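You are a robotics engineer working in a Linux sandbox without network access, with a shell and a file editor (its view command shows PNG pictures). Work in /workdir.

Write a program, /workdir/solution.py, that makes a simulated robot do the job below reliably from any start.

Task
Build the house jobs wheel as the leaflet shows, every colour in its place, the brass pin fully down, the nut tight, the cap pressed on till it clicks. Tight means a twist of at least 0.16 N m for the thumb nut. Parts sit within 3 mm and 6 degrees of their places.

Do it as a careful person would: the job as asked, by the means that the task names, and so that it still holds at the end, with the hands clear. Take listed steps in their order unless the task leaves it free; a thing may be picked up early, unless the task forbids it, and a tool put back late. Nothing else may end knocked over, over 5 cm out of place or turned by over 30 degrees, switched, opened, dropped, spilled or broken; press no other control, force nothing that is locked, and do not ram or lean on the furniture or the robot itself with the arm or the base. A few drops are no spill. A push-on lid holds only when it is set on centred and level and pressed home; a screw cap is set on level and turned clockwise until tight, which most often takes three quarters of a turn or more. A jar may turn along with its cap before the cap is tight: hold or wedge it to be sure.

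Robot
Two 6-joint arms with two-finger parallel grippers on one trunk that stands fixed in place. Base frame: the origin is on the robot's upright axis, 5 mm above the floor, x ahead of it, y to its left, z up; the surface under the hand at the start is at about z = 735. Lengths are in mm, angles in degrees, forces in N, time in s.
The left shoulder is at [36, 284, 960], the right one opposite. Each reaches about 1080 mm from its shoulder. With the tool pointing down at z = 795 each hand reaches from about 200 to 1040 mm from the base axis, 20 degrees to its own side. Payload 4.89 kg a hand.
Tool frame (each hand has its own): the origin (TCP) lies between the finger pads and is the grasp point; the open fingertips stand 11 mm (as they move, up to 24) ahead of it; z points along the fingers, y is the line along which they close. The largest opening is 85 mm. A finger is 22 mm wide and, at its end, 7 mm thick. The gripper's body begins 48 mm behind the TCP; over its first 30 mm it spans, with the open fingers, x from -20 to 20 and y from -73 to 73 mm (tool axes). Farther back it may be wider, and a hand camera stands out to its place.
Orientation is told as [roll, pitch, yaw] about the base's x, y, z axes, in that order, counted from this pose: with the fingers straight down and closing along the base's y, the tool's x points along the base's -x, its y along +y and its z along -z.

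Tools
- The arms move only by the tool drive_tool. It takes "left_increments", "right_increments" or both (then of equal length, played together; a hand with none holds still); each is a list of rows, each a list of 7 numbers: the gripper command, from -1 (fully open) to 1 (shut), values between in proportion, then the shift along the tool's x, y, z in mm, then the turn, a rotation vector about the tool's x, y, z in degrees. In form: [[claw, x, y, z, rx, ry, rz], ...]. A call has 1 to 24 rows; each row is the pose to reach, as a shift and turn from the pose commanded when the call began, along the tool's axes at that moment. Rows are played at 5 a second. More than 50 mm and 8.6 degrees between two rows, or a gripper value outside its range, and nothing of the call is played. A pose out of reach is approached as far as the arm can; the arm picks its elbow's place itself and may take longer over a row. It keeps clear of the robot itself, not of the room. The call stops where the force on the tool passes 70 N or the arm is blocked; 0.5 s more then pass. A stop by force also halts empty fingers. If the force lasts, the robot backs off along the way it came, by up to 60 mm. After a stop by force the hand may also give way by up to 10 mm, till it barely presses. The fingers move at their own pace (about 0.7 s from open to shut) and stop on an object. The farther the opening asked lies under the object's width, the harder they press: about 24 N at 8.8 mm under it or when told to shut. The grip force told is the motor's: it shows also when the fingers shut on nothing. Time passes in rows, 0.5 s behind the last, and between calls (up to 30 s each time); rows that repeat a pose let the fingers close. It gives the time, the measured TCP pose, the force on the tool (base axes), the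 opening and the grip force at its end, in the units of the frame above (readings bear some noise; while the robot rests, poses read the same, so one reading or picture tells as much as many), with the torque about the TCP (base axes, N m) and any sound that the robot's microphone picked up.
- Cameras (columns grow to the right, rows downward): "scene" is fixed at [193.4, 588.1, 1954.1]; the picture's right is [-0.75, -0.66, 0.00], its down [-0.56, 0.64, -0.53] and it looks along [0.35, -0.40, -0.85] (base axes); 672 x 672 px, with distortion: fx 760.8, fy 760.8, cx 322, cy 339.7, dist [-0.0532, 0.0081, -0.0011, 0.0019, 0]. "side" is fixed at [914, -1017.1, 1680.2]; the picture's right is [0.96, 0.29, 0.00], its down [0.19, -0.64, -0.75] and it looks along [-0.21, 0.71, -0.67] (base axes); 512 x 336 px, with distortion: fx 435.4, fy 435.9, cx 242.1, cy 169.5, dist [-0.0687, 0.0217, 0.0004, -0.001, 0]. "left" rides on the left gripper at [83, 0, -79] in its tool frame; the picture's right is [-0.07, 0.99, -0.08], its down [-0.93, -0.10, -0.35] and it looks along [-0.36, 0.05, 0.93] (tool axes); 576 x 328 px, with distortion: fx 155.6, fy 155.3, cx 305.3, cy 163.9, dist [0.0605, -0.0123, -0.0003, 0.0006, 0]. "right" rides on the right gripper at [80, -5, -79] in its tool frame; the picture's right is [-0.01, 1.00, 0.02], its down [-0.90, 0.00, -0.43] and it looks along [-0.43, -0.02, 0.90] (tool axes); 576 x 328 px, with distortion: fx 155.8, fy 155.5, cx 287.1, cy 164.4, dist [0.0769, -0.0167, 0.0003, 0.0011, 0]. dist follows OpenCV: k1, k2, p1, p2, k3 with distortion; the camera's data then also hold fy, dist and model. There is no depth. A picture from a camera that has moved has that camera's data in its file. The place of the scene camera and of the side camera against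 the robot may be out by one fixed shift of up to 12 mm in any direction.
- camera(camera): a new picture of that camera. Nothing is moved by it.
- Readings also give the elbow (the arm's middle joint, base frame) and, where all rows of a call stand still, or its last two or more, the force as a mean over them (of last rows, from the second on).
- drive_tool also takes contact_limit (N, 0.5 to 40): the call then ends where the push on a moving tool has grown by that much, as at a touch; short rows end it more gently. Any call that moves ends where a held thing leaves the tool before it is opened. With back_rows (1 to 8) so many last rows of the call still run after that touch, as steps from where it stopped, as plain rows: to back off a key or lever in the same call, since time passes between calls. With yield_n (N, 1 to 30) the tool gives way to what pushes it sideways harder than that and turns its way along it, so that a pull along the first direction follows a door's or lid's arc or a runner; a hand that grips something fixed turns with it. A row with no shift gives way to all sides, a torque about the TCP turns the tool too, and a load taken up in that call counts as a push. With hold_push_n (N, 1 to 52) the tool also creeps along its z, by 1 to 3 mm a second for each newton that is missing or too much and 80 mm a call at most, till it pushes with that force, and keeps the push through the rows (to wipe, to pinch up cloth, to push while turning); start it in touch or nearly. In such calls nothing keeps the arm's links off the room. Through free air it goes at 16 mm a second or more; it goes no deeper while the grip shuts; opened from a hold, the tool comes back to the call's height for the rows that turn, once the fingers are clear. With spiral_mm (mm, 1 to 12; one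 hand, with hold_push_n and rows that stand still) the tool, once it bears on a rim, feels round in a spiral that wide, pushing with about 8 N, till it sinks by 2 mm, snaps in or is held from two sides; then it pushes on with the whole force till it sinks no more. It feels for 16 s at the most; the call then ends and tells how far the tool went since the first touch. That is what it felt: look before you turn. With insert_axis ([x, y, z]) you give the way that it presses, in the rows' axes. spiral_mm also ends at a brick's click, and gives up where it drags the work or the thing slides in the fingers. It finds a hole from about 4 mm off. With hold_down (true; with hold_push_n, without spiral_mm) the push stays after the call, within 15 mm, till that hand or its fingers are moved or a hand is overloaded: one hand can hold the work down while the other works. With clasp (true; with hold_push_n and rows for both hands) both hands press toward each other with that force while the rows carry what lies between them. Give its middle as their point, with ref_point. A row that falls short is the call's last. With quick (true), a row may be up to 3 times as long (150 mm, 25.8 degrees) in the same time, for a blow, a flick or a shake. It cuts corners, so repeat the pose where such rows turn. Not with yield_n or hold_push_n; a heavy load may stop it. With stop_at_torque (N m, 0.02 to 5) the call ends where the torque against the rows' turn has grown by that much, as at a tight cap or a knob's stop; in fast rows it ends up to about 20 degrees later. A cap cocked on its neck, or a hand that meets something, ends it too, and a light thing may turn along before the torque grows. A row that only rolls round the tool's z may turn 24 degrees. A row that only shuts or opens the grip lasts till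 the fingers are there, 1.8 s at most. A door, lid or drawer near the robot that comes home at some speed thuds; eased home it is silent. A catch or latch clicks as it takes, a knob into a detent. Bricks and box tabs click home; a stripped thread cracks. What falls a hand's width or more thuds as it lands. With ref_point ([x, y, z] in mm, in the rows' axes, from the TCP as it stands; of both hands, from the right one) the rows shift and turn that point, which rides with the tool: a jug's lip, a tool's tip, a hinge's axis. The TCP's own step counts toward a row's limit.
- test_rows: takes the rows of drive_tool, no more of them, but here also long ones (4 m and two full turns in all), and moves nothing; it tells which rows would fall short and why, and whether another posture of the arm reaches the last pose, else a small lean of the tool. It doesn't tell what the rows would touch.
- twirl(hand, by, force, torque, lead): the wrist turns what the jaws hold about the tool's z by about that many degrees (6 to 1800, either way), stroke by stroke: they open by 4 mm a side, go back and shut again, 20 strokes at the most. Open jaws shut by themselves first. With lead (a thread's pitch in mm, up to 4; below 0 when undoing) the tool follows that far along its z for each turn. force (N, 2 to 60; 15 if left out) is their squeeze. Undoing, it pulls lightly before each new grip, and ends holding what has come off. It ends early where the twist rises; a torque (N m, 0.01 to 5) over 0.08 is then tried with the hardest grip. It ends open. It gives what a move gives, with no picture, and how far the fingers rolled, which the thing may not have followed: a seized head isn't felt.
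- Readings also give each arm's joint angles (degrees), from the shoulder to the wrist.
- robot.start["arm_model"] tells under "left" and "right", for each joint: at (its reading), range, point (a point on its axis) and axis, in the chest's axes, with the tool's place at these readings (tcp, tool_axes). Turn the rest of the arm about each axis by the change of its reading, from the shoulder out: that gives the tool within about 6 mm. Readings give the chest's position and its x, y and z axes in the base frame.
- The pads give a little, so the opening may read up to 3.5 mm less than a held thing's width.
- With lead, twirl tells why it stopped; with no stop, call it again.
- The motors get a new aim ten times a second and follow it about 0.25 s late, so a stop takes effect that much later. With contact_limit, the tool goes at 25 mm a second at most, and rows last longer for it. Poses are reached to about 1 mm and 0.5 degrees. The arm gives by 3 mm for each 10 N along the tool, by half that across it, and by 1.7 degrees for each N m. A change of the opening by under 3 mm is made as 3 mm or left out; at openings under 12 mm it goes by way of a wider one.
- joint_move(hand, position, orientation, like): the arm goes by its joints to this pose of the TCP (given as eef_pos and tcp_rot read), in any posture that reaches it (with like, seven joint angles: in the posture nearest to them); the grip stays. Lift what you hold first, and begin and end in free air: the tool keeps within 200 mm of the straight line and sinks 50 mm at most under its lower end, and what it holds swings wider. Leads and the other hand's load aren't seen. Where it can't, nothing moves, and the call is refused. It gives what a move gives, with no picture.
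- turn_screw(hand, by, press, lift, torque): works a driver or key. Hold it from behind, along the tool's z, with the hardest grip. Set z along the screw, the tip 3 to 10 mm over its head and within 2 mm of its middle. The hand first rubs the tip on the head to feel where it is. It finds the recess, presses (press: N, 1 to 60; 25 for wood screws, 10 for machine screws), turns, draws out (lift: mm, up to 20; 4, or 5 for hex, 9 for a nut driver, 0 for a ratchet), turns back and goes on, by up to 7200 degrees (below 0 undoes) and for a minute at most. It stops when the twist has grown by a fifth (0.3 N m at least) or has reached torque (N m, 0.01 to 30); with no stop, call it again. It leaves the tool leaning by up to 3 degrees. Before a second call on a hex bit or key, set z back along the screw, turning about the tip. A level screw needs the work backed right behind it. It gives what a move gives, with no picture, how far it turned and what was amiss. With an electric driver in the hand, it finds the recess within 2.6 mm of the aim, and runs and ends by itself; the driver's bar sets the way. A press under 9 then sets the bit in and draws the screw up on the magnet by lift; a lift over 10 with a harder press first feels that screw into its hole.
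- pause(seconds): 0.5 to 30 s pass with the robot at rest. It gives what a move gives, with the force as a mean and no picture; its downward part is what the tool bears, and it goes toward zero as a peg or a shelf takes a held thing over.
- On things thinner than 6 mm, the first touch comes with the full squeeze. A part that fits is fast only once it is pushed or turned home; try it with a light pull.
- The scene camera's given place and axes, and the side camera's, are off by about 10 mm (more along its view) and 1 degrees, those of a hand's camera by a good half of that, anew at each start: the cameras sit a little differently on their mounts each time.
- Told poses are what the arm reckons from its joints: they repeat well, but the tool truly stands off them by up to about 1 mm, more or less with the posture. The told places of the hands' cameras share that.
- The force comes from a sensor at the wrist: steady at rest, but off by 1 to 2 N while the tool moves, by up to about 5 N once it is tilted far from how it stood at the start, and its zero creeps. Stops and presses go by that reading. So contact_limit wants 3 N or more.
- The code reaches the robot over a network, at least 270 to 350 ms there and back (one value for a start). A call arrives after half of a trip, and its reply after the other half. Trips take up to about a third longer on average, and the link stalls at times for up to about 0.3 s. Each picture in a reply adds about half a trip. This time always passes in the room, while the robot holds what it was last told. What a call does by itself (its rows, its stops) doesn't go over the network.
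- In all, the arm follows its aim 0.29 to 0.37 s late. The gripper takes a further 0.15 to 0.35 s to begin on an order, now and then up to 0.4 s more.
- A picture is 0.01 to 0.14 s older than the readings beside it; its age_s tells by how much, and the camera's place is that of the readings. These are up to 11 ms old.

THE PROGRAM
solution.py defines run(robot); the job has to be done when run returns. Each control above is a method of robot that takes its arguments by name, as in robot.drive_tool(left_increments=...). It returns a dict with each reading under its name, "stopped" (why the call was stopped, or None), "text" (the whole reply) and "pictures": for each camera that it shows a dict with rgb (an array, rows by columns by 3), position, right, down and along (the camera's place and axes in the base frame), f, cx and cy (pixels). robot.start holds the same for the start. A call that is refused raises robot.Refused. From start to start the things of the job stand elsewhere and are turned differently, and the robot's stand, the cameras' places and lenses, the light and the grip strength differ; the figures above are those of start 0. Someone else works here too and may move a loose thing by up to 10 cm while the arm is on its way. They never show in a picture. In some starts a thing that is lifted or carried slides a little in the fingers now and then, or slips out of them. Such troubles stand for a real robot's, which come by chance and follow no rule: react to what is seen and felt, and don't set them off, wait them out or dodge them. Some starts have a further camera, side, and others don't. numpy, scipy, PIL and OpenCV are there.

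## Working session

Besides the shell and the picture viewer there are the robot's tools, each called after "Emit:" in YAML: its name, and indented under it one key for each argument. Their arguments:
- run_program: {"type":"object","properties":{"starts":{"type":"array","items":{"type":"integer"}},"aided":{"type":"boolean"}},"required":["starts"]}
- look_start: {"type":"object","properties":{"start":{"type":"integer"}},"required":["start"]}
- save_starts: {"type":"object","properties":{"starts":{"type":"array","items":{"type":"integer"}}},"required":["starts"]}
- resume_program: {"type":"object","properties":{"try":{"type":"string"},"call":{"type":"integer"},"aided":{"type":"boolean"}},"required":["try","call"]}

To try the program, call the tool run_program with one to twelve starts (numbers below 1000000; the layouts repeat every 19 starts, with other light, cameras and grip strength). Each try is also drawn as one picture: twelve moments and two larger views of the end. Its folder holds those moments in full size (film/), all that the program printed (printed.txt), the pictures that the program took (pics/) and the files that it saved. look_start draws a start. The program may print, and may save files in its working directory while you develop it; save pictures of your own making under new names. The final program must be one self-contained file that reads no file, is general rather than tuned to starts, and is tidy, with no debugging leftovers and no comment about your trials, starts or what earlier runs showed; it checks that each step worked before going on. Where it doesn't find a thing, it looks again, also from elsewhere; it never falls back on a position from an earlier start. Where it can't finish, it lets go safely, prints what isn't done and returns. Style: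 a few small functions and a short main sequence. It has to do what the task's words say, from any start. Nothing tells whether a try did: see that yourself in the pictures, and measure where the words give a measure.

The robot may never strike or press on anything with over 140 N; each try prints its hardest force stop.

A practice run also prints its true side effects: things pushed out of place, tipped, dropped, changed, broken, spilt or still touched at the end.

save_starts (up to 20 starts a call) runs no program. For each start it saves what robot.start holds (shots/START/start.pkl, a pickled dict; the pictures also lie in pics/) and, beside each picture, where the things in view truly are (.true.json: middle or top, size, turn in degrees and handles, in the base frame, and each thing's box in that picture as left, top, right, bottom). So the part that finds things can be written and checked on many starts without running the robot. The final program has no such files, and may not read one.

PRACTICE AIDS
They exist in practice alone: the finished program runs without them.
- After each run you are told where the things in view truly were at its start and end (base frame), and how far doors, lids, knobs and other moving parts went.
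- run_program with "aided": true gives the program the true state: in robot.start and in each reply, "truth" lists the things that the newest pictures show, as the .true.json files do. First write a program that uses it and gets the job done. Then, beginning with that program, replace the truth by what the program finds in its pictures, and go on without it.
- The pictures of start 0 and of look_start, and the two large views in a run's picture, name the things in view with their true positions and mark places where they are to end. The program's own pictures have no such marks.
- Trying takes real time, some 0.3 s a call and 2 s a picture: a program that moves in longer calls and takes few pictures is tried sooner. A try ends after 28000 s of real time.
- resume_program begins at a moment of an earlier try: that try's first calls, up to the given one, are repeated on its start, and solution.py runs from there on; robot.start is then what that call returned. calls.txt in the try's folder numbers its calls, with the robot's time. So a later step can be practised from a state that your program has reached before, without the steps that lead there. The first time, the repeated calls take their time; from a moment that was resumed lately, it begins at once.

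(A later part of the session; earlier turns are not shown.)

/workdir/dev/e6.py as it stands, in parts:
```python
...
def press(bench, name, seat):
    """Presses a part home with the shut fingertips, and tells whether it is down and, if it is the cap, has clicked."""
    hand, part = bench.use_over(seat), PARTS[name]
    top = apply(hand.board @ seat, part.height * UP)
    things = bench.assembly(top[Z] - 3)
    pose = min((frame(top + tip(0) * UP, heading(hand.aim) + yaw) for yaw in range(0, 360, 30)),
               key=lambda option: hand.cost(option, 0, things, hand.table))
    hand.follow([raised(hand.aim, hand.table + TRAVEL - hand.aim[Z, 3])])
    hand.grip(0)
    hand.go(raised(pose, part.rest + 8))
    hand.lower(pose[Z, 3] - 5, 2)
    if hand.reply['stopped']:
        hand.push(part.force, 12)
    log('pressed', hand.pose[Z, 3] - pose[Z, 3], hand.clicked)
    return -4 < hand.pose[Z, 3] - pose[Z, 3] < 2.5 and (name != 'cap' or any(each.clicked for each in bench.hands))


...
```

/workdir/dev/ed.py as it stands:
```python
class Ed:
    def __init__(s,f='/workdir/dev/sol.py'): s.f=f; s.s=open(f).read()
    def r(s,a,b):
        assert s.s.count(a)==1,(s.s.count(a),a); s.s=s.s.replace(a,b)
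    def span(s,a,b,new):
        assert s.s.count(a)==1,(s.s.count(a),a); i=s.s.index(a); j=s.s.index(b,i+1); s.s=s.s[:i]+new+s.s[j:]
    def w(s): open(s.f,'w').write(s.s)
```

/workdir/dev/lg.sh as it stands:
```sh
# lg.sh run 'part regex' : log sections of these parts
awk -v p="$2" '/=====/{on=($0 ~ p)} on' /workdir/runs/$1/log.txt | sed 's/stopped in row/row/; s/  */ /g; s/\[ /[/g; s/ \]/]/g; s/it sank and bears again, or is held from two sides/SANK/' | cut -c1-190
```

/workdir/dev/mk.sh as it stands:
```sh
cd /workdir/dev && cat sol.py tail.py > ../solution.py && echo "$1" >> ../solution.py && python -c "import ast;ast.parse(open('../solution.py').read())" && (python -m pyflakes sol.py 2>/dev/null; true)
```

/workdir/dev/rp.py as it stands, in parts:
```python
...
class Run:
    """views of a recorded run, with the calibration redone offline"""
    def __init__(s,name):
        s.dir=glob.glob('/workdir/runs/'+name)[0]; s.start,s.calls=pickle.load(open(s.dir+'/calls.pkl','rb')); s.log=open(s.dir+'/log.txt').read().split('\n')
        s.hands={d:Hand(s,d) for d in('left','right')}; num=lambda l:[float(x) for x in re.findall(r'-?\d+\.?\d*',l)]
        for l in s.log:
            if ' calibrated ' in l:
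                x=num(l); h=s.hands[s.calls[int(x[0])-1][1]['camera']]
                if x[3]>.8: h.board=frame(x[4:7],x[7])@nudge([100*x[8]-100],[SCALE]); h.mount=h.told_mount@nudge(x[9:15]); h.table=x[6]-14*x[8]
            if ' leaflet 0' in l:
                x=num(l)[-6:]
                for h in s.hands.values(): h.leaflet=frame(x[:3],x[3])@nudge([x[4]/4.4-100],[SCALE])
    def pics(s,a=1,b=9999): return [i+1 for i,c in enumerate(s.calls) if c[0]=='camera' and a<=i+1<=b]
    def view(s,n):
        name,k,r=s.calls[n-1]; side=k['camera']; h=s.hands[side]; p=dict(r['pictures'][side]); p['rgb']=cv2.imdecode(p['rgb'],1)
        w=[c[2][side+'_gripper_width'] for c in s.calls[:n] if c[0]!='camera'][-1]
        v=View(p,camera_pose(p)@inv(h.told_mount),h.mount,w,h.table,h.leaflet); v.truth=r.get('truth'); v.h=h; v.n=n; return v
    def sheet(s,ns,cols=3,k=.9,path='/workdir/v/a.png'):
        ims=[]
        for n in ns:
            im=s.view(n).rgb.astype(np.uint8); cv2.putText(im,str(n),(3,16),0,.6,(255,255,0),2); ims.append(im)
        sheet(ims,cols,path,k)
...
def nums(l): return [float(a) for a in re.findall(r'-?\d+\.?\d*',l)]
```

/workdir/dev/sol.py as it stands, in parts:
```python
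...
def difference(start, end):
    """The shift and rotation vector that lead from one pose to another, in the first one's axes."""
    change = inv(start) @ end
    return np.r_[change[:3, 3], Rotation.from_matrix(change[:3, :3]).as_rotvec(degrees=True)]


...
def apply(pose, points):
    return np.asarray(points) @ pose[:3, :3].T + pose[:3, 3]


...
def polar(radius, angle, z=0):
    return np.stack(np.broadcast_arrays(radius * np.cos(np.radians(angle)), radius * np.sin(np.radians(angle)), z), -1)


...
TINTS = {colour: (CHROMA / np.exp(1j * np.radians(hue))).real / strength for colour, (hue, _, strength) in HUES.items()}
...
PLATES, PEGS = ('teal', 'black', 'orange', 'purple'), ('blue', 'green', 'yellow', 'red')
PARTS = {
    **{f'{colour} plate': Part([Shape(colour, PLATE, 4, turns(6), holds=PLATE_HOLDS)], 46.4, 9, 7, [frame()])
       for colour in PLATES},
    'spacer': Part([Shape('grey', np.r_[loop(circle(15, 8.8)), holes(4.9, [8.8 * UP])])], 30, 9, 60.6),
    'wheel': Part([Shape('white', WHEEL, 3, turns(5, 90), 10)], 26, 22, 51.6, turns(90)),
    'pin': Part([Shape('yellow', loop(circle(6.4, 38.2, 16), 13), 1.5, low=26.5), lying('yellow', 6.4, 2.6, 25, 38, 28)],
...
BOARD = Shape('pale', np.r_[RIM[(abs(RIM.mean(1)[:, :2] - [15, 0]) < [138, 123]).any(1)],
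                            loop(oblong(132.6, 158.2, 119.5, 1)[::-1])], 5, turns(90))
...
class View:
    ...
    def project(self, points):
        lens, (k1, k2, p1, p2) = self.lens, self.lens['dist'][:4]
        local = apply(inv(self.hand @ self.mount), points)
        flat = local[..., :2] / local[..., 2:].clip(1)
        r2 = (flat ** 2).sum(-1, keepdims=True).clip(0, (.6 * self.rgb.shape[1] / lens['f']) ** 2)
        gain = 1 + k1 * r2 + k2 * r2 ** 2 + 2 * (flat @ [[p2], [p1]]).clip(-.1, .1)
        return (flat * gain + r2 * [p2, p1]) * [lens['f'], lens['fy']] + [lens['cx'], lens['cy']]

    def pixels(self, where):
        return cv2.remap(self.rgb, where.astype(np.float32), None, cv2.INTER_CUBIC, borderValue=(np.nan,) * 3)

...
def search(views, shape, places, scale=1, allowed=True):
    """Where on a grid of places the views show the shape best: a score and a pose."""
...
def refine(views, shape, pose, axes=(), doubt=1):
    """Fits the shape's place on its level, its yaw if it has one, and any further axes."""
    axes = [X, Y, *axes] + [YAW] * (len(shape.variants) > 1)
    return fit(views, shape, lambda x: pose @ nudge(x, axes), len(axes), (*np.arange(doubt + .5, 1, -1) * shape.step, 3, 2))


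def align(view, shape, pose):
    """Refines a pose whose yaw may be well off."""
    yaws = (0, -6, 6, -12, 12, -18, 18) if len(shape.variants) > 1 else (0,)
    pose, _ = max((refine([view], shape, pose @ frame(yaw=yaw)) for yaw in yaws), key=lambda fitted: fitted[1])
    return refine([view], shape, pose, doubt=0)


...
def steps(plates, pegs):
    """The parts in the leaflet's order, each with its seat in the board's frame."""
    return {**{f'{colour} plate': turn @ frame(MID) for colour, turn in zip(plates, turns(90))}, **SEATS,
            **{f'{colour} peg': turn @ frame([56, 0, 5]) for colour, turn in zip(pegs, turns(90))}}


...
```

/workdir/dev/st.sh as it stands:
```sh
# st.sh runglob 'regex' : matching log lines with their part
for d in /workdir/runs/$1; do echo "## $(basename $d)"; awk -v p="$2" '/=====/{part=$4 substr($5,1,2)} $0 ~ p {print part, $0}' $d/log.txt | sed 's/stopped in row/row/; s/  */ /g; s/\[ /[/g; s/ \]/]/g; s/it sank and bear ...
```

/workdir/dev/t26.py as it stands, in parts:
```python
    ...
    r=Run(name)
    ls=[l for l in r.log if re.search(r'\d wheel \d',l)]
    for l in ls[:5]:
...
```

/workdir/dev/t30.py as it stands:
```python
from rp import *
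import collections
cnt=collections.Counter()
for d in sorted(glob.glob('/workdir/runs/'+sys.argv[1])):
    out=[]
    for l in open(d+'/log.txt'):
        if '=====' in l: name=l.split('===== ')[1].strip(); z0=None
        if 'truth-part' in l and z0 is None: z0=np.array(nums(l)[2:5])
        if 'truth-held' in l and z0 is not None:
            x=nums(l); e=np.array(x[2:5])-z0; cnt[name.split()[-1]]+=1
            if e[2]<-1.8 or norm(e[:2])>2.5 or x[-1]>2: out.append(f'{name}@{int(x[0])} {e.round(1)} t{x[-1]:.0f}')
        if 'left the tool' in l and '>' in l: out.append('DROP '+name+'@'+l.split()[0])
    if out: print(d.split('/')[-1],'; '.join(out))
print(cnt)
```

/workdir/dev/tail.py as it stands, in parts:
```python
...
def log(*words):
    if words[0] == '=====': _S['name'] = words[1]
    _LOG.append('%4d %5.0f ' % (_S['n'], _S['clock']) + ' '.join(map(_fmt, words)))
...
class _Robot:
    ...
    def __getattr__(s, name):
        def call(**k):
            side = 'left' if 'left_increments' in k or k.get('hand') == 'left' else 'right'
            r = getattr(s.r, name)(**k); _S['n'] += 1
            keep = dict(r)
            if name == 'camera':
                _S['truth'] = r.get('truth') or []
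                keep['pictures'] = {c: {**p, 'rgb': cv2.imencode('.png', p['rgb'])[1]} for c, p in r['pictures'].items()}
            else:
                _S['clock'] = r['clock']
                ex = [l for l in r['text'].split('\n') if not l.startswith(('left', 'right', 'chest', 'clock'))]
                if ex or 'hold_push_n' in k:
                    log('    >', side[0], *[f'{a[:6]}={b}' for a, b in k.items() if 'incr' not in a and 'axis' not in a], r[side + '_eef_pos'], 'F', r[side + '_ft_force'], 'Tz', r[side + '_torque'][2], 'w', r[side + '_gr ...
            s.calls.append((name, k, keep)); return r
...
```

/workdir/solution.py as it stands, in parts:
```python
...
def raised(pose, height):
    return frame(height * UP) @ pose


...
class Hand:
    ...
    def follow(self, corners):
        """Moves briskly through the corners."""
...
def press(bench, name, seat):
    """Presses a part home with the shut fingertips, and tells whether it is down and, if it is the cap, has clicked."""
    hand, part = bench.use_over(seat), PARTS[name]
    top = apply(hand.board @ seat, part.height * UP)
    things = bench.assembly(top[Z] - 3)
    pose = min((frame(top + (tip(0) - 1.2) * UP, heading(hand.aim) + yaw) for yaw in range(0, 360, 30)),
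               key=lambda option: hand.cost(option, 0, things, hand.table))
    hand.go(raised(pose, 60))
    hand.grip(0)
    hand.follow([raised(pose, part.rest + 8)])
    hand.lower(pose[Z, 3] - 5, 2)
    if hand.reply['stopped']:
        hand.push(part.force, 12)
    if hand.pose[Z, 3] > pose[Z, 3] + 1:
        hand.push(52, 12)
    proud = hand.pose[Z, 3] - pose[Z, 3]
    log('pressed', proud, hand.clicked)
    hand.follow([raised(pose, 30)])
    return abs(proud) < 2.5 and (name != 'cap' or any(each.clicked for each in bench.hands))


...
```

```bash
cd /workdir/dev && cat > e9.py <<'E'
from ed import Ed
t=Ed('/workdir/dev/tail.py')
t.r("_DROP = {}\n",""); t.r(", drops={}",""); t.r("        s.rng = np.random.default_rng()\n","")
t.span("; drop = False","            r = getattr","\n")
t.span("            if drop: r[","            keep = dict","")
t.w()
e=Ed()
e.r("""    log('pressed', hand.pose[Z, 3] - pose[Z, 3], hand.clicked)
    return abs(hand.pose[Z, 3] - pose[Z, 3]) < 2.5 and""","""    proud = hand.pose[Z, 3] - pose[Z, 3]
    log('pressed', proud, hand.clicked)
    hand.follow([raised(pose, 30)])
    return abs(proud) < 2.5 and""")
e.w()
E
python e9.py && sh mk.sh && grep -c "DROP\|INJECT" ../solution.py; sed -n '/^class _Robot/,/^def run/p' tail.py | head -12
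```

```text
0
class _Robot:
    def __init__(s, robot):
        s.r, s.start, s.Refused, s.calls = robot, robot.start, robot.Refused, []
    def __getattr__(s, name):
        def call(**k):
            side = 'left' if 'left_increments' in k or k.get('hand') == 'left' else 'right'
            r = getattr(s.r, name)(**k); _S['n'] += 1
            keep = dict(r)
            if name == 'camera':
                _S['truth'] = r.get('truth') or []
                keep['pictures'] = {c: {**p, 'rgb': cv2.imencode('.png', p['rgb'])[1]} for c, p in r['pictures'].items()}
            else:
```

Emit:
run_program:
  starts: [11,5,12,14,18,2,4,9]
  aided: true

```text
start 11: the program ran to its end; ended at 978 s after 457 calls; force stops 0; side effects: none; picture: runs/015_start11/film.png
truly, at the start (base frame, mm): jobs board middle [690.0, 27.0, 782.0], turned -107.0 degrees; alarms plate middle [865.0, 273.0, 747.0], turned -90.0 degrees; bins plate middle [757.0, 307.0, 747.0], turned 89.0 degrees; hob plate middle [508.0, 297.0, 747.0], turned 124.0 degrees; dishes plate middle [665.0, 298.0, 747.0], turned 83.0 degrees; spacer middle [916.0, -356.0, 747.0], turned -141.0 degrees; rota wheel middle [741.0, -271.0, 754.0], turned -57.0 degrees; washer middle [660.0, -423.0, 745.0], turned -178.0 degrees; room peg middle [792.0, -391.0, 760.0], turned -145.0 degrees; room peg middle [486.0, -150.0, 760.0], turned 159.0 degrees; room peg middle [495.0, -292.0, 760.0], turned 48.0 degrees; room peg middle [617.0, -157.0, 760.0], turned 71.0 degrees; stop pin middle [668.0, -427.0, 768.0], turned -145.0 degrees; thumb nut middle [504.0, -456.0, 750.0], turned -139.0 degrees; end cap middle [946.0, -303.0, 750.0], turned 52.0 degrees; peg holder middle [588.0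, -328.0, 766.0], turned -96.0 degrees
truly, at the end (base frame, mm): jobs board middle [690.0, 27.0, 782.0], turned -107.0 degrees; alarms plate middle [770.0, 4.0, 762.0], turned -106.0 degrees; bins plate middle [647.0, -63.0, 762.0], turned 163.0 degrees; hob plate middle [580.0, 59.0, 762.0], turned 73.0 degrees; dishes plate middle [702.0, 126.0, 762.0], turned -17.0 degrees; spacer middle [675.0, 32.0, 762.0], turned -113.0 degrees; rota wheel middle [675.0, 32.0, 779.0], turned -16.0 degrees; washer middle [675.0, 32.0, 793.0], turned -125.0 degrees; room peg middle [733.0, 16.0, 781.0], turned -103.0 degrees; room peg middle [659.0, -25.0, 781.0], turned 173.0 degrees; room peg middle [618.0, 48.0, 781.0], turned 79.0 degrees; room peg middle [691.0, 90.0, 781.0], turned 86.0 degrees; stop pin middle [694.0, -2.0, 769.0], turned 178.0 degrees; thumb nut middle [675.0, 32.0, 804.0], turned -55.0 degrees; end cap middle [675.0, 32.0, 821.0], turned 97.0 degrees; peg holder middle [588.0, -328.0, 766.0], turned -96.0 degrees
real 1141 clock 977.9 troubles 0 drops 0 spirals 0 snap 1

start 5: the program ran to its end; ended at 942 s after 418 calls; force stops 0; side effects: none; picture: runs/015_start5/film.png
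truly, at the start (base frame, mm): jobs board middle [655.0, 72.0, 772.0], turned -95.0 degrees; alarms plate middle [881.0, 325.0, 737.0], turned 6.0 degrees; bins plate middle [425.0, 413.0, 737.0], turned 53.0 degrees; hob plate middle [608.0, 355.0, 737.0], turned -86.0 degrees; dishes plate middle [693.0, 332.0, 737.0], turned -101.0 degrees; spacer middle [437.0, -363.0, 737.0], turned -22.0 degrees; rota wheel middle [739.0, -193.0, 744.0], turned -81.0 degrees; washer middle [690.0, -411.0, 735.0], turned 50.0 degrees; room peg middle [412.0, -184.0, 750.0], turned -46.0 degrees; room peg middle [726.0, -361.0, 750.0], turned -30.0 degrees; room peg middle [501.0, -296.0, 750.0], turned -102.0 degrees; room peg middle [608.0, -181.0, 750.0], turned 170.0 degrees; stop pin middle [530.0, -225.0, 752.0], turned -91.0 degrees; thumb nut middle [658.0, -309.0, 740.0], turned 75.0 degrees; end cap middle [935.0, -218.0, 740.0], turned 28.0 degrees; peg holder middle [562.0, -235.0, 742.0], turned -91.0 degrees
truly, at the end (base frame, mm): jobs board middle [658.0, 76.0, 772.0], turned -93.0 degrees; alarms plate middle [740.0, 73.0, 752.0], turned -93.0 degrees; bins plate middle [637.0, -21.0, 752.0], turned 177.0 degrees; hob plate middle [545.0, 83.0, 752.0], turned 87.0 degrees; dishes plate middle [647.0, 174.0, 752.0], turned -2.0 degrees; spacer middle [643.0, 77.0, 752.0], turned 6.0 degrees; rota wheel middle [643.0, 78.0, 768.0], turned -91.0 degrees; washer middle [642.0, 77.0, 783.0], turned 95.0 degrees; room peg middle [702.0, 76.0, 771.0], turned -32.0 degrees; room peg middle [641.0, 19.0, 771.0], turned 12.0 degrees; room peg middle [584.0, 79.0, 771.0], turned -76.0 degrees; room peg middle [644.0, 137.0, 771.0], turned -130.0 degrees; stop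 pin middle [668.0, 49.0, 759.0], turned -137.0 degrees; thumb nut middle [642.0, 77.0, 793.0], turned -157.0 degrees; end cap middle [642.0, 77.0, 810.0], turned -61.0 degrees; peg holder middle [562.0, -235.0, 742.0], turned -91.0 degrees
real 1184 clock 941.5 troubles 0 drops 0 spirals 2 snap 1

start 12: the program ran to its end; ended at 1005 s after 450 calls; force stops 0; side effects: none; picture: runs/015_start12/film.png
truly, at the start (base frame, mm): jobs board middle [662.0, 106.0, 768.0], turned -111.0 degrees; dishes plate middle [892.0, 454.0, 735.0], turned -132.0 degrees; bins plate middle [511.0, 403.0, 735.0], turned 8.0 degrees; hob plate middle [777.0, 378.0, 735.0], turned -106.0 degrees; alarms plate middle [679.0, 345.0, 735.0], turned -107.0 degrees; spacer middle [911.0, -252.0, 735.0], turned 113.0 degrees; rota wheel middle [725.0, -213.0, 742.0], turned -90.0 degrees; washer middle [461.0, -150.0, 734.0], turned -104.0 degrees; room peg middle [585.0, -407.0, 748.0], turned -179.0 degrees; room peg middle [712.0, -395.0, 748.0], turned -130.0 degrees; room peg middle [417.0, -167.0, 748.0], turned 106.0 degrees; room peg middle [434.0, -123.0, 748.0], turned 11.0 degrees; stop pin middle [588.0, -347.0, 750.0], turned -55.0 degrees; thumb nut middle [871.0, -305.0, 738.0], turned -116.0 degrees; end cap middle [757.0, -349.0, 738.0], turned 158.0 degrees; peg holder middle [528.0, -162.0, 740.0], turned -83.0 degrees
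truly, at the end (base frame, mm): jobs board middle [662.0, 106.0, 768.0], turned -111.0 degrees; dishes plate middle [732.0, 79.0, 749.0], turned -111.0 degrees; bins plate middle [616.0, 27.0, 749.0], turned 159.0 degrees; hob plate middle [564.0, 143.0, 749.0], turned 69.0 degrees; alarms plate middle [679.0, 194.0, 749.0], turned -21.0 degrees; rota wheel middle [648.0, 111.0, 764.0], turned -20.0 degrees; washer middle [648.0, 111.0, 778.0], turned -50.0 degrees; room peg middle [700.0, 92.0, 766.0], turned -141.0 degrees; room peg middle [630.0, 60.0, 766.0], turned -91.0 degrees; room peg middle [597.0, 130.0, 766.0], turned 119.0 degrees; room peg middle [668.0, 163.0, 766.0], turned 24.0 degrees; stop pin middle [663.0, 79.0, 756.0], turned 48.0 degrees; thumb nut middle [648.0, 111.0, 787.0], turned 73.0 degrees; end cap middle [648.0, 111.0, 803.0], turned -160.0 degrees; peg holder middle [528.0, -162.0, 740.0], turned -83.0 degrees
real 1225 clock 1005.2 troubles 2 drops 1 spirals 1 snap 1

start 14: the program ran to its end; ended at 1338 s after 636 calls; force stops 0; side effects: none; picture: runs/015_start14/film.png
truly, at the start (base frame, mm): jobs board middle [638.0, 42.0, 773.0], turned -86.0 degrees; alarms plate middle [351.0, 267.0, 738.0], turned 84.0 degrees; bins plate middle [791.0, 326.0, 738.0], turned -91.0 degrees; hob plate middle [697.0, 322.0, 738.0], turned 85.0 degrees; dishes plate middle [534.0, 292.0, 738.0], turned 84.0 degrees; spacer middle [389.0, -229.0, 738.0], turned 7.0 degrees; rota wheel middle [721.0, -230.0, 745.0], turned 2.0 degrees; washer middle [824.0, -344.0, 735.0], turned 91.0 degrees; room peg middle [643.0, -426.0, 751.0], turned -107.0 degrees; room peg middle [436.0, -178.0, 751.0], turned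 88.0 degrees; room peg middle [724.0, -382.0, 751.0], turned 62.0 degrees; room peg middle [477.0, -395.0, 751.0], turned 144.0 degrees; stop pin middle [810.0, -472.0, 753.0], turned -133.0 degrees; thumb nut middle [480.0, -223.0, 740.0], turned -5.0 degrees; end cap middle [875.0, -248.0, 741.0], turned -95.0 degrees; peg holder middle [575.0, -254.0, 742.0], turned 86.0 degrees
truly, at the end (base frame, mm): jobs board middle [638.0, 43.0, 773.0], turned -86.0 degrees; alarms plate middle [720.0, 48.0, 753.0], turned -86.0 degrees; bins plate middle [627.0, -57.0, 753.0], turned -176.0 degrees; hob plate middle [524.0, 36.0, 753.0], turned 94.0 degrees; dishes plate middle [616.0, 140.0, 753.0], turned 4.0 degrees; spacer middle [622.0, 42.0, 753.0], turned 25.0 degrees; rota wheel middle [622.0, 42.0, 769.0], turned 5.0 degrees; washer middle [622.0, 42.0, 784.0], turned 125.0 degrees; room peg middle [682.0, 47.0, 771.0], turned -59.0 degrees; room peg middle [627.0, -17.0, 771.0], turned 120.0 degrees; room peg middle [562.0, 37.0, 772.0], turned 113.0 degrees; room peg middle [617.0, 102.0, 771.0], turned -147.0 degrees; stop pin middle [651.0, 17.0, 759.0], turned 150.0 degrees; thumb nut middle [622.0, 42.0, 794.0], turned -50.0 degrees; end cap middle [622.0, 42.0, 811.0], turned -62.0 degrees; peg holder middle [575.0, -254.0, 742.0], turned 86.0 degrees
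real 1469 clock 1337.8 troubles 1 drops 0 spirals 0 snap 1

start 18: the program ran to its end; ended at 881 s after 406 calls; force stops 0; side effects: none; picture: runs/015_start18/film.png
truly, at the start (base frame, mm): jobs board middle [634.0, 95.0, 780.0], turned -101.0 degrees; dishes plate middle [697.0, 340.0, 749.0], turned -87.0 degrees; bins plate middle [421.0, 357.0, 749.0], turned 64.0 degrees; hob plate middle [545.0, 388.0, 749.0], turned 96.0 degrees; alarms plate middle [776.0, 367.0, 749.0], turned 80.0 degrees; spacer middle [741.0, -353.0, 749.0], turned -178.0 degrees; rota wheel middle [713.0, -205.0, 755.0], turned -72.0 degrees; washer middle [620.0, -348.0, 747.0], turned -135.0 degrees; room peg middle [392.0, -113.0, 761.0], turned 69.0 degrees; room peg middle [453.0, -276.0, 761.0], turned -78.0 degrees; room peg middle [595.0, -292.0, 761.0], turned -65.0 degrees; room peg middle [481.0, -166.0, 761.0], turned -43.0 degrees; stop pin middle [393.0, -2.0, 763.0], turned 118.0 degrees; thumb nut middle [622.0, -393.0, 752.0], turned 173.0 degrees; end cap middle [791.0, -274.0, 752.0], turned -134.0 degrees; peg holder middle [540.0, -213.0, 754.0], turned -91.0 degrees
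truly, at the end (base frame, mm): jobs board middle [634.0, 95.0, 780.0], turned -101.0 degrees; dishes plate middle [705.0, 82.0, 762.0], turned -101.0 degrees; bins plate middle [605.0, 13.0, 762.0], turned 170.0 degrees; hob plate middle [536.0, 114.0, 762.0], turned 79.0 degrees; alarms plate middle [636.0, 181.0, 762.0], turned -11.0 degrees; spacer middle [621.0, 98.0, 762.0], turned -120.0 degrees; rota wheel middle [620.0, 98.0, 777.0], turned -10.0 degrees; washer middle [620.0, 98.0, 789.0], turned -55.0 degrees; room peg middle [672.0, 89.0, 779.0], turned 74.0 degrees; room peg middle [612.0, 47.0, 779.0], turned -43.0 degrees; room peg middle [569.0, 107.0, 779.0], turned -30.0 degrees; room peg middle [629.0, 149.0, 779.0], turned -21.0 degrees; stop pin middle [640.0, 71.0, 768.0], turned 35.0 degrees; thumb nut middle [620.0, 98.0, 799.0], turned -99.0 degrees; end cap middle [620.0, 98.0, 813.0], turned -99.0 degrees; peg holder middle [540.0, -213.0, 754.0], turned -91.0 degrees
real 1113 clock 880.5 troubles 0 drops 0 spirals 1 snap 1

start 2: the program ran to its end; ended at 946 s after 438 calls; force stops 0; side effects: none; picture: runs/015_start2/film.png
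truly, at the start (base frame, mm): jobs board middle [685.0, -27.0, 779.0], turned -77.0 degrees; dishes plate middle [734.0, 252.0, 747.0], turned -84.0 degrees; bins plate middle [622.0, 220.0, 747.0], turned -92.0 degrees; hob plate middle [838.0, 328.0, 747.0], turned -97.0 degrees; alarms plate middle [449.0, 108.0, 747.0], turned -167.0 degrees; spacer middle [899.0, -393.0, 747.0], turned -82.0 degrees; rota wheel middle [772.0, -303.0, 753.0], turned -80.0 degrees; washer middle [682.0, -474.0, 745.0], turned -169.0 degrees; room peg middle [417.0, -285.0, 759.0], turned 11.0 degrees; room peg middle [415.0, -97.0, 759.0], turned 173.0 degrees; room peg middle [811.0, -412.0, 759.0], turned 17.0 degrees; room peg middle [767.0, -465.0, 759.0], turned 161.0 degrees; stop pin middle [644.0, -368.0, 761.0], turned -29.0 degrees; thumb nut middle [450.0, -153.0, 750.0], turned 129.0 degrees; end cap middle [633.0, -278.0, 750.0], turned -48.0 degrees; peg holder middle [529.0, -354.0, 751.0], turned -89.0 degrees
truly, at the end (base frame, mm): jobs board middle [686.0, -24.0, 779.0], turned -77.0 degrees; dishes plate middle [758.0, -8.0, 761.0], turned -77.0 degrees; bins plate middle [692.0, -114.0, 761.0], turned -167.0 degrees; hob plate middle [586.0, -48.0, 761.0], turned 103.0 degrees; alarms plate middle [652.0, 59.0, 761.0], turned 13.0 degrees; spacer middle [672.0, -27.0, 761.0], turned -53.0 degrees; rota wheel middle [672.0, -27.0, 776.0], turned -76.0 degrees; washer middle [672.0, -27.0, 789.0], turned -125.0 degrees; room peg middle [725.0, -14.0, 778.0], turned 40.0 degrees; room peg middle [685.0, -80.0, 778.0], turned -161.0 degrees; room peg middle [620.0, -40.0, 778.0], turned 59.0 degrees; room peg middle [659.0, 26.0, 778.0], turned -123.0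 degrees; stop pin middle [702.0, -46.0, 767.0], turned -43.0 degrees; thumb nut middle [672.0, -28.0, 799.0], turned 107.0 degrees; end cap middle [672.0, -28.0, 814.0], turned -61.0 degrees; peg holder middle [529.0, -354.0, 751.0], turned -89.0 degrees
real 1266 clock 946.1 troubles 1 drops 0 spirals 0 snap 1

start 4: the program ran to its end; ended at 873 s after 406 calls; force stops 0; side effects: none; picture: runs/015_start4/film.png
truly, at the start (base frame, mm): jobs board middle [663.0, 57.0, 784.0], turned -104.0 degrees; alarms plate middle [752.0, 381.0, 752.0], turned 81.0 degrees; bins plate middle [906.0, 368.0, 752.0], turned 10.0 degrees; hob plate middle [504.0, 311.0, 752.0], turned -91.0 degrees; dishes plate middle [632.0, 353.0, 752.0], turned 75.0 degrees; spacer middle [748.0, -476.0, 752.0], turned 109.0 degrees; rota wheel middle [703.0, -197.0, 758.0], turned -95.0 degrees; washer middle [639.0, -303.0, 750.0], turned -176.0 degrees; room peg middle [452.0, -40.0, 764.0], turned 44.0 degrees; room peg middle [853.0, -355.0, 764.0], turned -174.0 degrees; room peg middle [432.0, -296.0, 764.0], turned 21.0 degrees; room peg middle [781.0, -318.0, 764.0], turned 106.0 degrees; stop pin middle [902.0, -330.0, 766.0], turned -127.0 degrees; thumb nut middle [989.0, -246.0, 755.0], turned -1.0 degrees; end cap middle [715.0, -318.0, 755.0], turned 125.0 degrees; peg holder middle [532.0, -222.0, 757.0], turned -102.0 degrees
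truly, at the end (base frame, mm): jobs board middle [664.0, 57.0, 784.0], turned -104.0 degrees; alarms plate middle [735.0, 41.0, 766.0], turned -104.0 degrees; bins plate middle [629.0, -25.0, 766.0], turned 167.0 degrees; hob plate middle [565.0, 81.0, 766.0], turned 76.0 degrees; dishes plate middle [670.0, 146.0, 766.0], turned -14.0 degrees; spacer middle [650.0, 61.0, 766.0], turned 156.0 degrees; rota wheel middle [650.0, 61.0, 781.0], turned -103.0 degrees; washer middle [650.0, 61.0, 794.0], turned -145.0 degrees; room peg middle [703.0, 49.0, 782.0], turned 47.0 degrees; room peg middle [638.0, 9.0, 783.0], turned -144.0 degrees; room peg middle [598.0, 73.0, 783.0], turned 53.0 degrees; room peg middle [663.0, 114.0, 783.0], turned 141.0 degrees; stop pin middle [668.0, 32.0, 772.0], turned -173.0 degrees; thumb nut middle [650.0, 61.0, 803.0], turned -104.0 degrees; end cap middle [650.0, 61.0, 818.0], turned 158.0 degrees; peg holder middle [532.0, -222.0, 757.0], turned -102.0 degrees
real 1110 clock 873.1 troubles 0 drops 0 spirals 0 snap 1

start 9: the program ran to its end; ended at 1184 s after 561 calls; force stops 0; side effects: none; picture: runs/015_start9/film.png
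truly, at the start (base frame, mm): jobs board middle [646.0, -90.0, 770.0], turned -103.0 degrees; dishes plate middle [391.0, 108.0, 736.0], turned 7.0 degrees; bins plate middle [864.0, 203.0, 736.0], turned -73.0 degrees; hob plate middle [775.0, 156.0, 736.0], turned -106.0 degrees; alarms plate middle [633.0, 189.0, 736.0], turned -101.0 degrees; spacer middle [509.0, -563.0, 736.0], turned 4.0 degrees; rota wheel middle [696.0, -349.0, 743.0], turned -81.0 degrees; washer middle [846.0, -458.0, 734.0], turned 127.0 degrees; room peg middle [823.0, -544.0, 749.0], turned 25.0 degrees; room peg middle [543.0, -548.0, 749.0], turned -107.0 degrees; room peg middle [661.0, -540.0, 749.0], turned 56.0 degrees; room peg middle [451.0, -276.0, 749.0], turned -67.0 degrees; stop pin middle [866.0, -400.0, 751.0], turned 23.0 degrees; thumb nut middle [719.0, -547.0, 739.0], turned -126.0 degrees; end cap middle [691.0, -518.0, 739.0], turned -24.0 degrees; peg holder middle [569.0, -410.0, 741.0], turned -76.0 degrees
truly, at the end (base frame, mm): jobs board middle [644.0, -90.0, 770.0], turned -103.0 degrees; dishes plate middle [721.0, -107.0, 751.0], turned -103.0 degrees; bins plate middle [609.0, -178.0, 751.0], turned 167.0 degrees; hob plate middle [538.0, -66.0, 751.0], turned 78.0 degrees; alarms plate middle [650.0, 5.0, 751.0], turned -12.0 degrees; spacer middle [630.0, -87.0, 751.0], turned 38.0 degrees; rota wheel middle [630.0, -86.0, 767.0], turned -11.0 degrees; washer middle [629.0, -87.0, 780.0], turned 163.0 degrees; room peg middle [686.0, -98.0, 769.0], turned 36.0 degrees; room peg middle [618.0, -142.0, 769.0], turned -46.0 degrees; room peg middle [574.0, -76.0, 769.0], turned 104.0 degrees; room peg middle [641.0, -30.0, 769.0], turned -36.0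 degrees; stop pin middle [650.0, -117.0, 758.0], turned 1.0 degrees; thumb nut middle [629.0, -87.0, 791.0], turned 169.0 degrees; end cap middle [629.0, -87.0, 807.0], turned -6.0 degrees; peg holder middle [569.0, -410.0, 741.0], turned -76.0 degrees
real 1373 clock 1183.7 troubles 1 drops 0 spirals 0 snap 1
```

```bash
cd /workdir/dev && cat > sm.py <<'E'
# sm.py runglob : calls per part, and odd lines
import sys,glob,re
from rp import nums
for d in sorted(glob.glob('/workdir/runs/'+sys.argv[1])):
    L=[re.sub(' +',' ',l).strip() for l in open(d+'/log.txt') if l.strip()]
    H=[(int(l.split()[0]),l.split('===== ')[1]) for l in L if '=====' in l]+[(int(L[-1].split()[0]),'')]
    print('##',d.split('/')[-1],H[0][0],*[f'{a[1][:3]}{b[0]-a[0]}' for a,b in zip(H,H[1:])],'| pressed',*[l.split()[3] for l in L if ' pressed ' in l])
    name=''
    for l in L:
        x=nums(l)
        if '=====' in l: name=l.split('===== ')[1]
        odd=('TROUBLE' in l or 'spiral' in l or 'pop' in l or (' seek ' in l and (x[6]<.5 or x[10]<.75 or x[11])) or (' board ' in l and x[2]<.85) or (' sits ' in l and (x[2]<.6 or abs(x[3]+1j*x[4])>1.8))
            or (' wheel ' in l and re.search(r'\d wheel \d',l) and x[2]<.8) or (' calibrated ' in l and x[3]<.9) or (' leaflet ' in l and (x[2]<.4 or x[-1]<.9)) or (' drawing ' in l and x[6]>.8) or (' tight ' in l and x[2]>-4))
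        if odd: print('  ',name[:8],l.replace('; the commanded pose is now the measured one','').replace('it sank and bears again, or is held from two sides','SANK').replace('stopped in ','')[:150])
E
python sm.py '015*'; python t30.py '015*'
```

```text
## 015_start11 56 pur33 tea19 ora19 ora48 bla20 spa20 whe20 pin24 was19 nut61 cap23 blu23 red24 yel24 gre22 | pressed -0.36 -0.79 -1.16 -1.06 -1.06 -1.06
   orange p 127 245 sits 0.66 [ 2.54 2.28 -0.83]
   orange p 175 338 sits 0.67 [-0.66 -2.36 -1.94]
## 015_start12 56 tea33 pur7 pur23 ora12 ora34 bla20 spa21 whe21 pin24 was19 nut60 cap23 blu24 red24 yel24 gre23 | pressed 0.10 0.18 -0.74 -0.34 -0.94 -0.64
   purple p 95 190 TROUBLE the part has moved
   orange p 129 264 TROUBLE row 7 (left hand): the held thing left the tool
   wheel 224 470 > r hold_p=10 spiral=3 [648.6, 112.1, 787.1] F [0.2, -0.4, 0.6] Tz 0.00 w 23.50 went: [-0.6, 0.5, -27.0] | row 2: SANK
## 015_start14 56 pur34 tea18 ora19 ora48 ora48 ora48 ora48 bla19 spa12 spa33 whe19 pin23 was19 nut73 cap23 blu23 red25 yel23 gre23 | pressed 0.31 0.08 -0.40 -0.90 -0.50 -0.50
   orange p 127 246 sits 0.76 [ 2.54 0.14 -1.15]
   orange p 175 336 sits 0.62 [3.51 0.67 3.92]
   orange p 223 429 sits 0.82 [ 2.57 0.48 -1.05]
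   orange p 271 523 sits 0.56 [ 1.7 -3.09 0.56]
   spacer 348 678 TROUBLE the part is not in the hand
## 015_start18 56 tea33 pur19 ora19 bla18 spa20 whe21 pin23 was19 nut61 cap23 blu23 red24 yel23 gre22 | pressed 0.13 0.44 -0.75 -0.75 -0.55 -0.65
   wheel 183 366 > r hold_p=10 spiral=3 [620.1, 97.3, 799.3] F [-0.3, 0.6, 1.5] Tz 0.01 w 22.40 went: [-0.6, -0.6, -25.8] | row 2: SANK
## 015_start2 56 tea33 pur20 ora20 bla19 spa20 whe19 pin23 was19 nut11 nut81 cap22 blu23 red23 yel25 gre22 | pressed 0.25 0.09 -0.55 -0.95 -0.35 -0.55
   nut 238 470 TROUBLE the part is not in the hand
## 015_start4 56 pur34 tea19 ora20 bla20 spa22 whe19 pin23 was19 nut55 cap22 blu25 red24 yel23 gre23 | pressed 0.82 0.49 -0.19 -0.09 -0.09 -0.19
## 015_start5 61 pur37 tea19 ora20 bla20 spa21 whe19 pin23 was19 nut60 cap25 blu23 red23 yel24 gre22 | pressed -0.02 0.34 -0.62 -0.72 -0.22 -0.32
    23 48 leaflet 0.67 [857.73 51.34 735.19] -0.41 422.36 0.75
    23 48 drawing [0.04 0.06 0.22 0.05] 2.93 (blue yellow red green)
   purple p 92 187 > l hold_p=10 spiral=3 [733.9, 124.6, 772.8] F [-0.6, 0.5, 0.7] Tz -0.01 w 48.30 went: [-2.0, 3.3, -8.5] | row 2: SANK
   purple p 95 207 > l hold_p=10 spiral=3 [734.5, 133.7, 771.3] F [-3.0, -0.8, 7.4] Tz 0.03 w 48.30 went: [0.8, 8.8, -1.6]
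   pin 201 426 seek pin 0.73 [ 530.5 -224.5 731.69] 0.75 [ 530.59 -225. 731.69] 0.69 0
## 015_start9 56 tea33 pur19 ora20 ora48 ora48 ora48 bla20 spa22 whe19 pin23 was19 nut55 cap23 blu7 blu28 red25 yel24 gre22 | pressed 0.01 0.18 -0.16 -0.76 -0.26 -0.36
   orange p 128 242 sits 0.87 [1.84 3.03 0.85]
   orange p 176 338 sits 0.64 [ 2.5 -0.82 0.94]
   orange p 224 434 sits 0.76 [0.89 2.81 1.11]
   blue peg 459 965 TROUBLE the part has moved
   blue peg 464 978 seek blue peg 0.66 [ 822. -544. 732.13] 0.68 [ 838.62 -586.44 732.13] 0.83 1
   blue peg 468 985 seek blue peg 0.66 [ 838. -586. 732.13] 0.72 [ 838.26 -586.49 732.13] 0.88 1
015_start12 DROP orange plate@129
015_start5 purple plate@88 [ 2.2 -3.6 -1.1] t1; cap@313 [-0.9 -0.7 -3.2] t14
Counter({'plate': 40, 'peg': 32, 'spacer': 8, 'wheel': 8, 'pin': 8, 'washer': 8, 'nut': 8, 'cap': 8})
```

View /workdir/runs/015_start14/film.png

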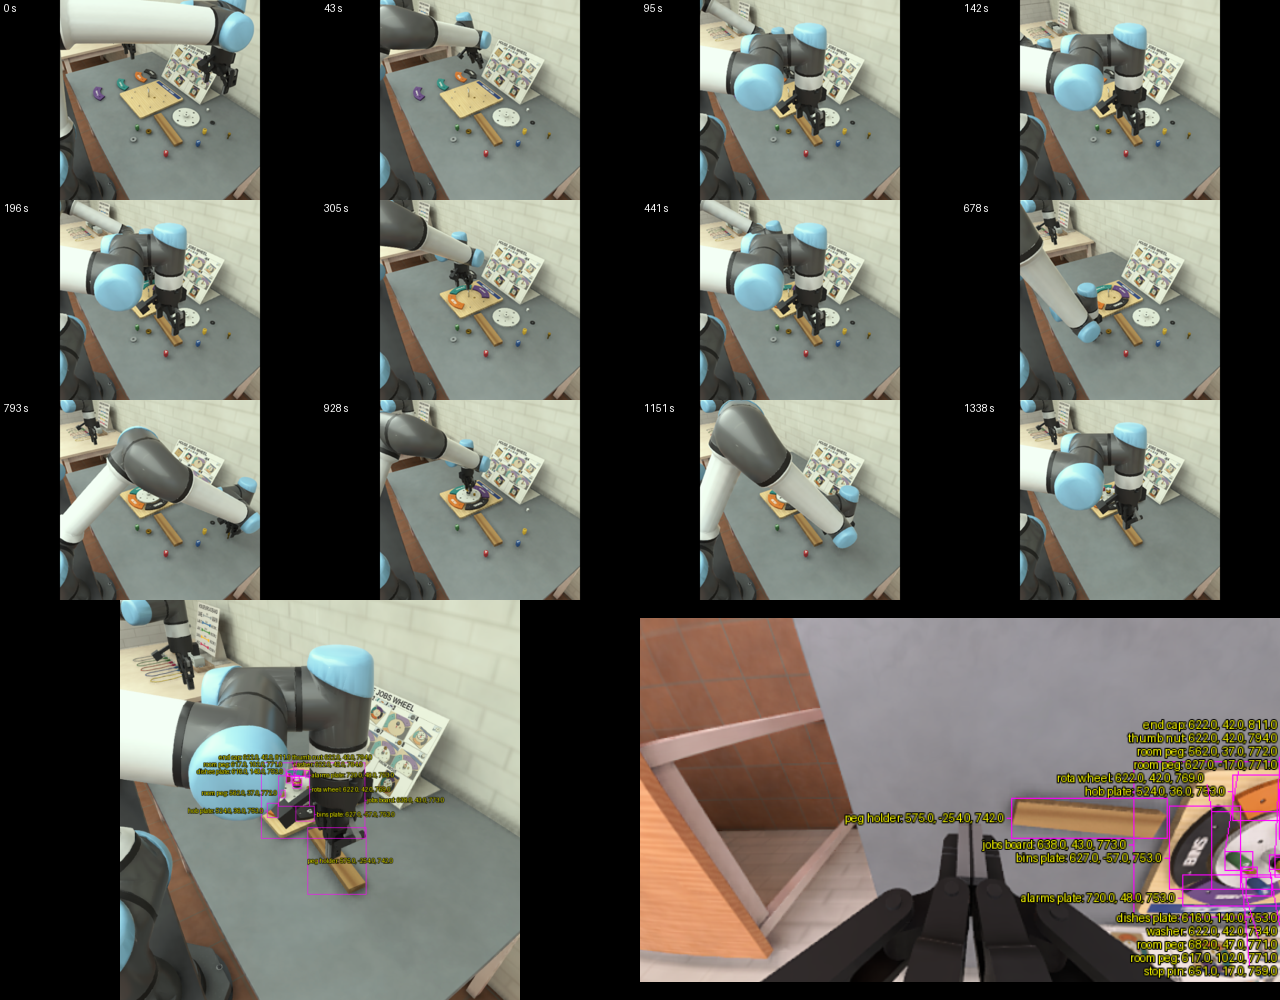

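```bash
cd /workdir/dev && cat > t33.py <<'E'
from rp import *
import sol
S=steps(('teal','purple','orange','black'),PEGS); data=[]
for d in sorted(glob.glob('/workdir/runs/01[45]*')):
    r=Run(d.split('/')[-1]); name=''
    for l in r.log:
        if '=====' in l: name=l.split('===== ')[1].strip()
        if name=='orange plate' and (' sits ' in l):
            v=r.view(int(nums(l)[0])); b=refine([v],BOARD,v.h.board,doubt=2)[0]; P=b@S[name]
            f=lambda pts: np.nanmedian(v.pixels(v.project(apply(b,pts))[None])[0],0)/v.grey
            if len(data)%3==0: print(d[-7:],f(polar(118,np.arange(150,210),9)),f(polar(60,np.arange(150,210),0)),f(polar(130,np.arange(150,210),0)))
            data.append((v,P))
sh=PARTS['orange plate'].shapes[0]; print(TINTS['orange'])
for t in (TINTS['orange'],(.6,-.9,-.3),(.8,-.5,-.5),(.7,-.4,-.9),(.9,-.7,-.5),(.9,-.6,-.3)):
    sol.TINTS['orange']=np.array(t); R=[]
    for v,P in data:
        p,s=align(v,sh,P); R.append((s,norm(difference(P,p)[:2])))
    R=np.array(R); print(t,R.min(0),np.median(R,0),R.max(0))
E
OMP_NUM_THREADS=1 python t33.py; sh lg.sh 015_start9 'blue' | head -24;  sh lg.sh 015_start5 'cap'; python - <<'E'
from rp import *
r=Run('015_start9'); a=[r.view(n).rgb for n in r.pics(453,462)]
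for n in r.pics(430,464): print(n,[(t['centre'],t['tilt']) for t in r.view(n).truth if t['name']=='room peg' and t['centre'][0]>780])
r=Run('015_start5'); a+=[r.view(n).rgb for n in r.pics(21,28)]
sheet(a,3,k=.8)
E
```

```text
_start1 [1.49 0.87 0.29] [1.44 1.22 0.88] [1.3  0.89 0.45]
start11 [1.52 1.03 0.65] [1.42 1.24 0.96] [1.47 1.05 0.7 ]
start16 [1.49 0.98 0.7 ] [1.49 1.35 0.99] [1.49 1.08 0.79]
_start6 [1.74 1.07 0.63] [1.74 1.49 1.16] [1.72 1.29 0.96]
start11 [1.52 1.03 0.64] [1.42 1.24 0.96] [1.45 1.06 0.74]
start14 [1.54 1.02 0.67] [1.62 1.42 1.08] [1.54 1.06 0.71]
start14 [1.97 1.29 0.81] [1.98 1.83 1.37] [1.92 1.4  0.95]
_start4 [1.44 0.96 0.55] [1.4  1.24 0.9 ] [1.41 1.09 0.75]
_start9 [1.62 1.03 0.6 ] [1.47 1.28 0.92] [1.55 1.03 0.62]
[ 0.74  0.1  -0.83]
[ 0.74  0.1  -0.83] [0.56 0.3 ] [0.79 1.9 ] [0.98 3.82]
(0.6, -0.9, -0.3) [0.84 0.16] [0.9 1. ] [0.95 2.14]
(0.8, -0.5, -0.5) [0.85 0.16] [0.92 0.85] [0.97 2.06]
(0.7, -0.4, -0.9) [0.84 0.23] [0.9  0.97] [1.   2.09]
(0.9, -0.7, -0.5) [0.83 0.15] [0.9  0.88] [0.97 2.09]
(0.9, -0.6, -0.3) [0.69 0.27] [0.83 1.33] [0.98 3.86]
 453 952 ===== blue peg
 457 961 locate 0.00 1.00 -0.37 0.24 1.00
 457 961 seek blue peg 0.66 [822. -544. 732.13] 0.78 [822.46 -544.28 732.13] 1.00 0
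 457 961 plan 0.15 0.12 (-15.00 -0.00 45.00)
 459 965 locate 0.00 0.00 -0.36 0.23 0.00
 459 965 TROUBLE the part has moved
 460 967 ===== blue peg
 464 978 locate 0.00 0.83 -0.01 2.32 0.83
 464 978 seek blue peg 0.66 [822. -544. 732.13] 0.68 [838.62 -586.44 732.13] 0.83 1
 468 985 locate 0.00 0.88 0.72 2.56 0.88
 468 985 seek blue peg 0.66 [838. -586. 732.13] 0.72 [838.26 -586.49 732.13] 0.88 1
 468 985 plan 57.77 1.60 (-69.16 -30.00 135.00)
 470 990 locate 0.00 0.75 0.57 2.50 0.75
 470 990 truth-part [0.44 0.33 -0.15] [841.0, -592.0, 742.0] yaw 21.00 tilt 90
 475 1003 board 1.00 [0.43 -0.28 -0.]
 475 1003 wheel 0.99 [-0.75 0.42 0.08]
 477 1007 in hand 0.12 [2.52 0.01 -0. 0. -0. -0.]
 477 1007 truth-held [-0.29 -0.81 -0.41] [685.0, -100.0, 794.0] yaw 34.00 tilt 0
 479 1011 > r contac=4 [694.8, -114.1, 788.1] F [2.7, 0.8, 1.4] Tz 0.39 w 20.50 row 8: CONTACT
 479 1011 sink 2.16
 480 1013 > r contac=4 [694.6, -113.9, 786.9] F [3.0, 1.0, 1.1] Tz 0.42 w 20.50 row 3: CONTACT
 481 1016 > r hold_p=18.0 [694.7, -114.1, 782.3] F [-0.8, 1.2, 18.7] Tz 0.53 w 20.50 
 481 1016 sink -1.64
 481 1016 home [-0.09 -0.03 -2.64]
 299 684 ===== cap
 303 693 locate 0.00 1.00 -0.49 3.76 1.00
 303 693 seek cap 0.90 [934. -218.5 731.69] 0.86 [934.78 -218.02 731.69] 1.00 0
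 303 693 plan 24.08 13.52 (90.00 -15.00 -60.00)
 306 701 locate 0.00 0.94 0.26 2.43 1.00
 306 701 truth-part [0.09 -0.24 0.34] [935.0, -218.0, 740.0] yaw 28.00 tilt 0
 311 713 board 1.00 [0.1 -0.04 -0.04]
 313 716 truth-held [-0.84 -0.91 -2.88] [641.0, 76.0, 829.0] yaw -48.00 tilt 14
 315 720 > r contac=4 [642.5, 77.5, 838.5] F [0.7, -0.2, 1.1] Tz 0.07 w 15.00 row 7: CONTACT
 315 720 sink 2.43
 316 722 > r contac=4 [642.5, 77.5, 838.4] F [0.3, 0.1, 1.9] Tz 0.07 w 15.00 row 3: CONTACT
 317 725 > r hold_p=18.0 [642.9, 77.6, 836.3] F [0.3, 1.0, 18.1] Tz 0.04 w 15.00 
 317 725 sink 2.23
 317 725 home [0.39 0.13 1.23]
 322 736 > r contac=4 [642.0, 76.6, 843.0] F [-0.1, -0.6, 1.4] Tz 0.01 w 0.00 row 8: CONTACT
 323 739 > r hold_p=50 [642.3, 76.9, 841.2] F [-11.2, -9.0, 49.6] Tz 0.03 w 0.00 heard: snap
 323 739 pressed 0.34 True
432 [([823.0, -544.0, 749.0], 0)]
434 [([823.0, -544.0, 749.0], 0)]
436 [([823.0, -544.0, 749.0], 0)]
441 [([823.0, -544.0, 749.0], 0)]
443 [([823.0, -544.0, 749.0], 0)]
455 [([823.0, -544.0, 749.0], 0)]
457 [([823.0, -544.0, 749.0], 0)]
459 [([841.0, -592.0, 742.0], 88)]
462 [([841.0, -592.0, 742.0], 90)]
464 [([841.0, -592.0, 742.0], 90)]
```

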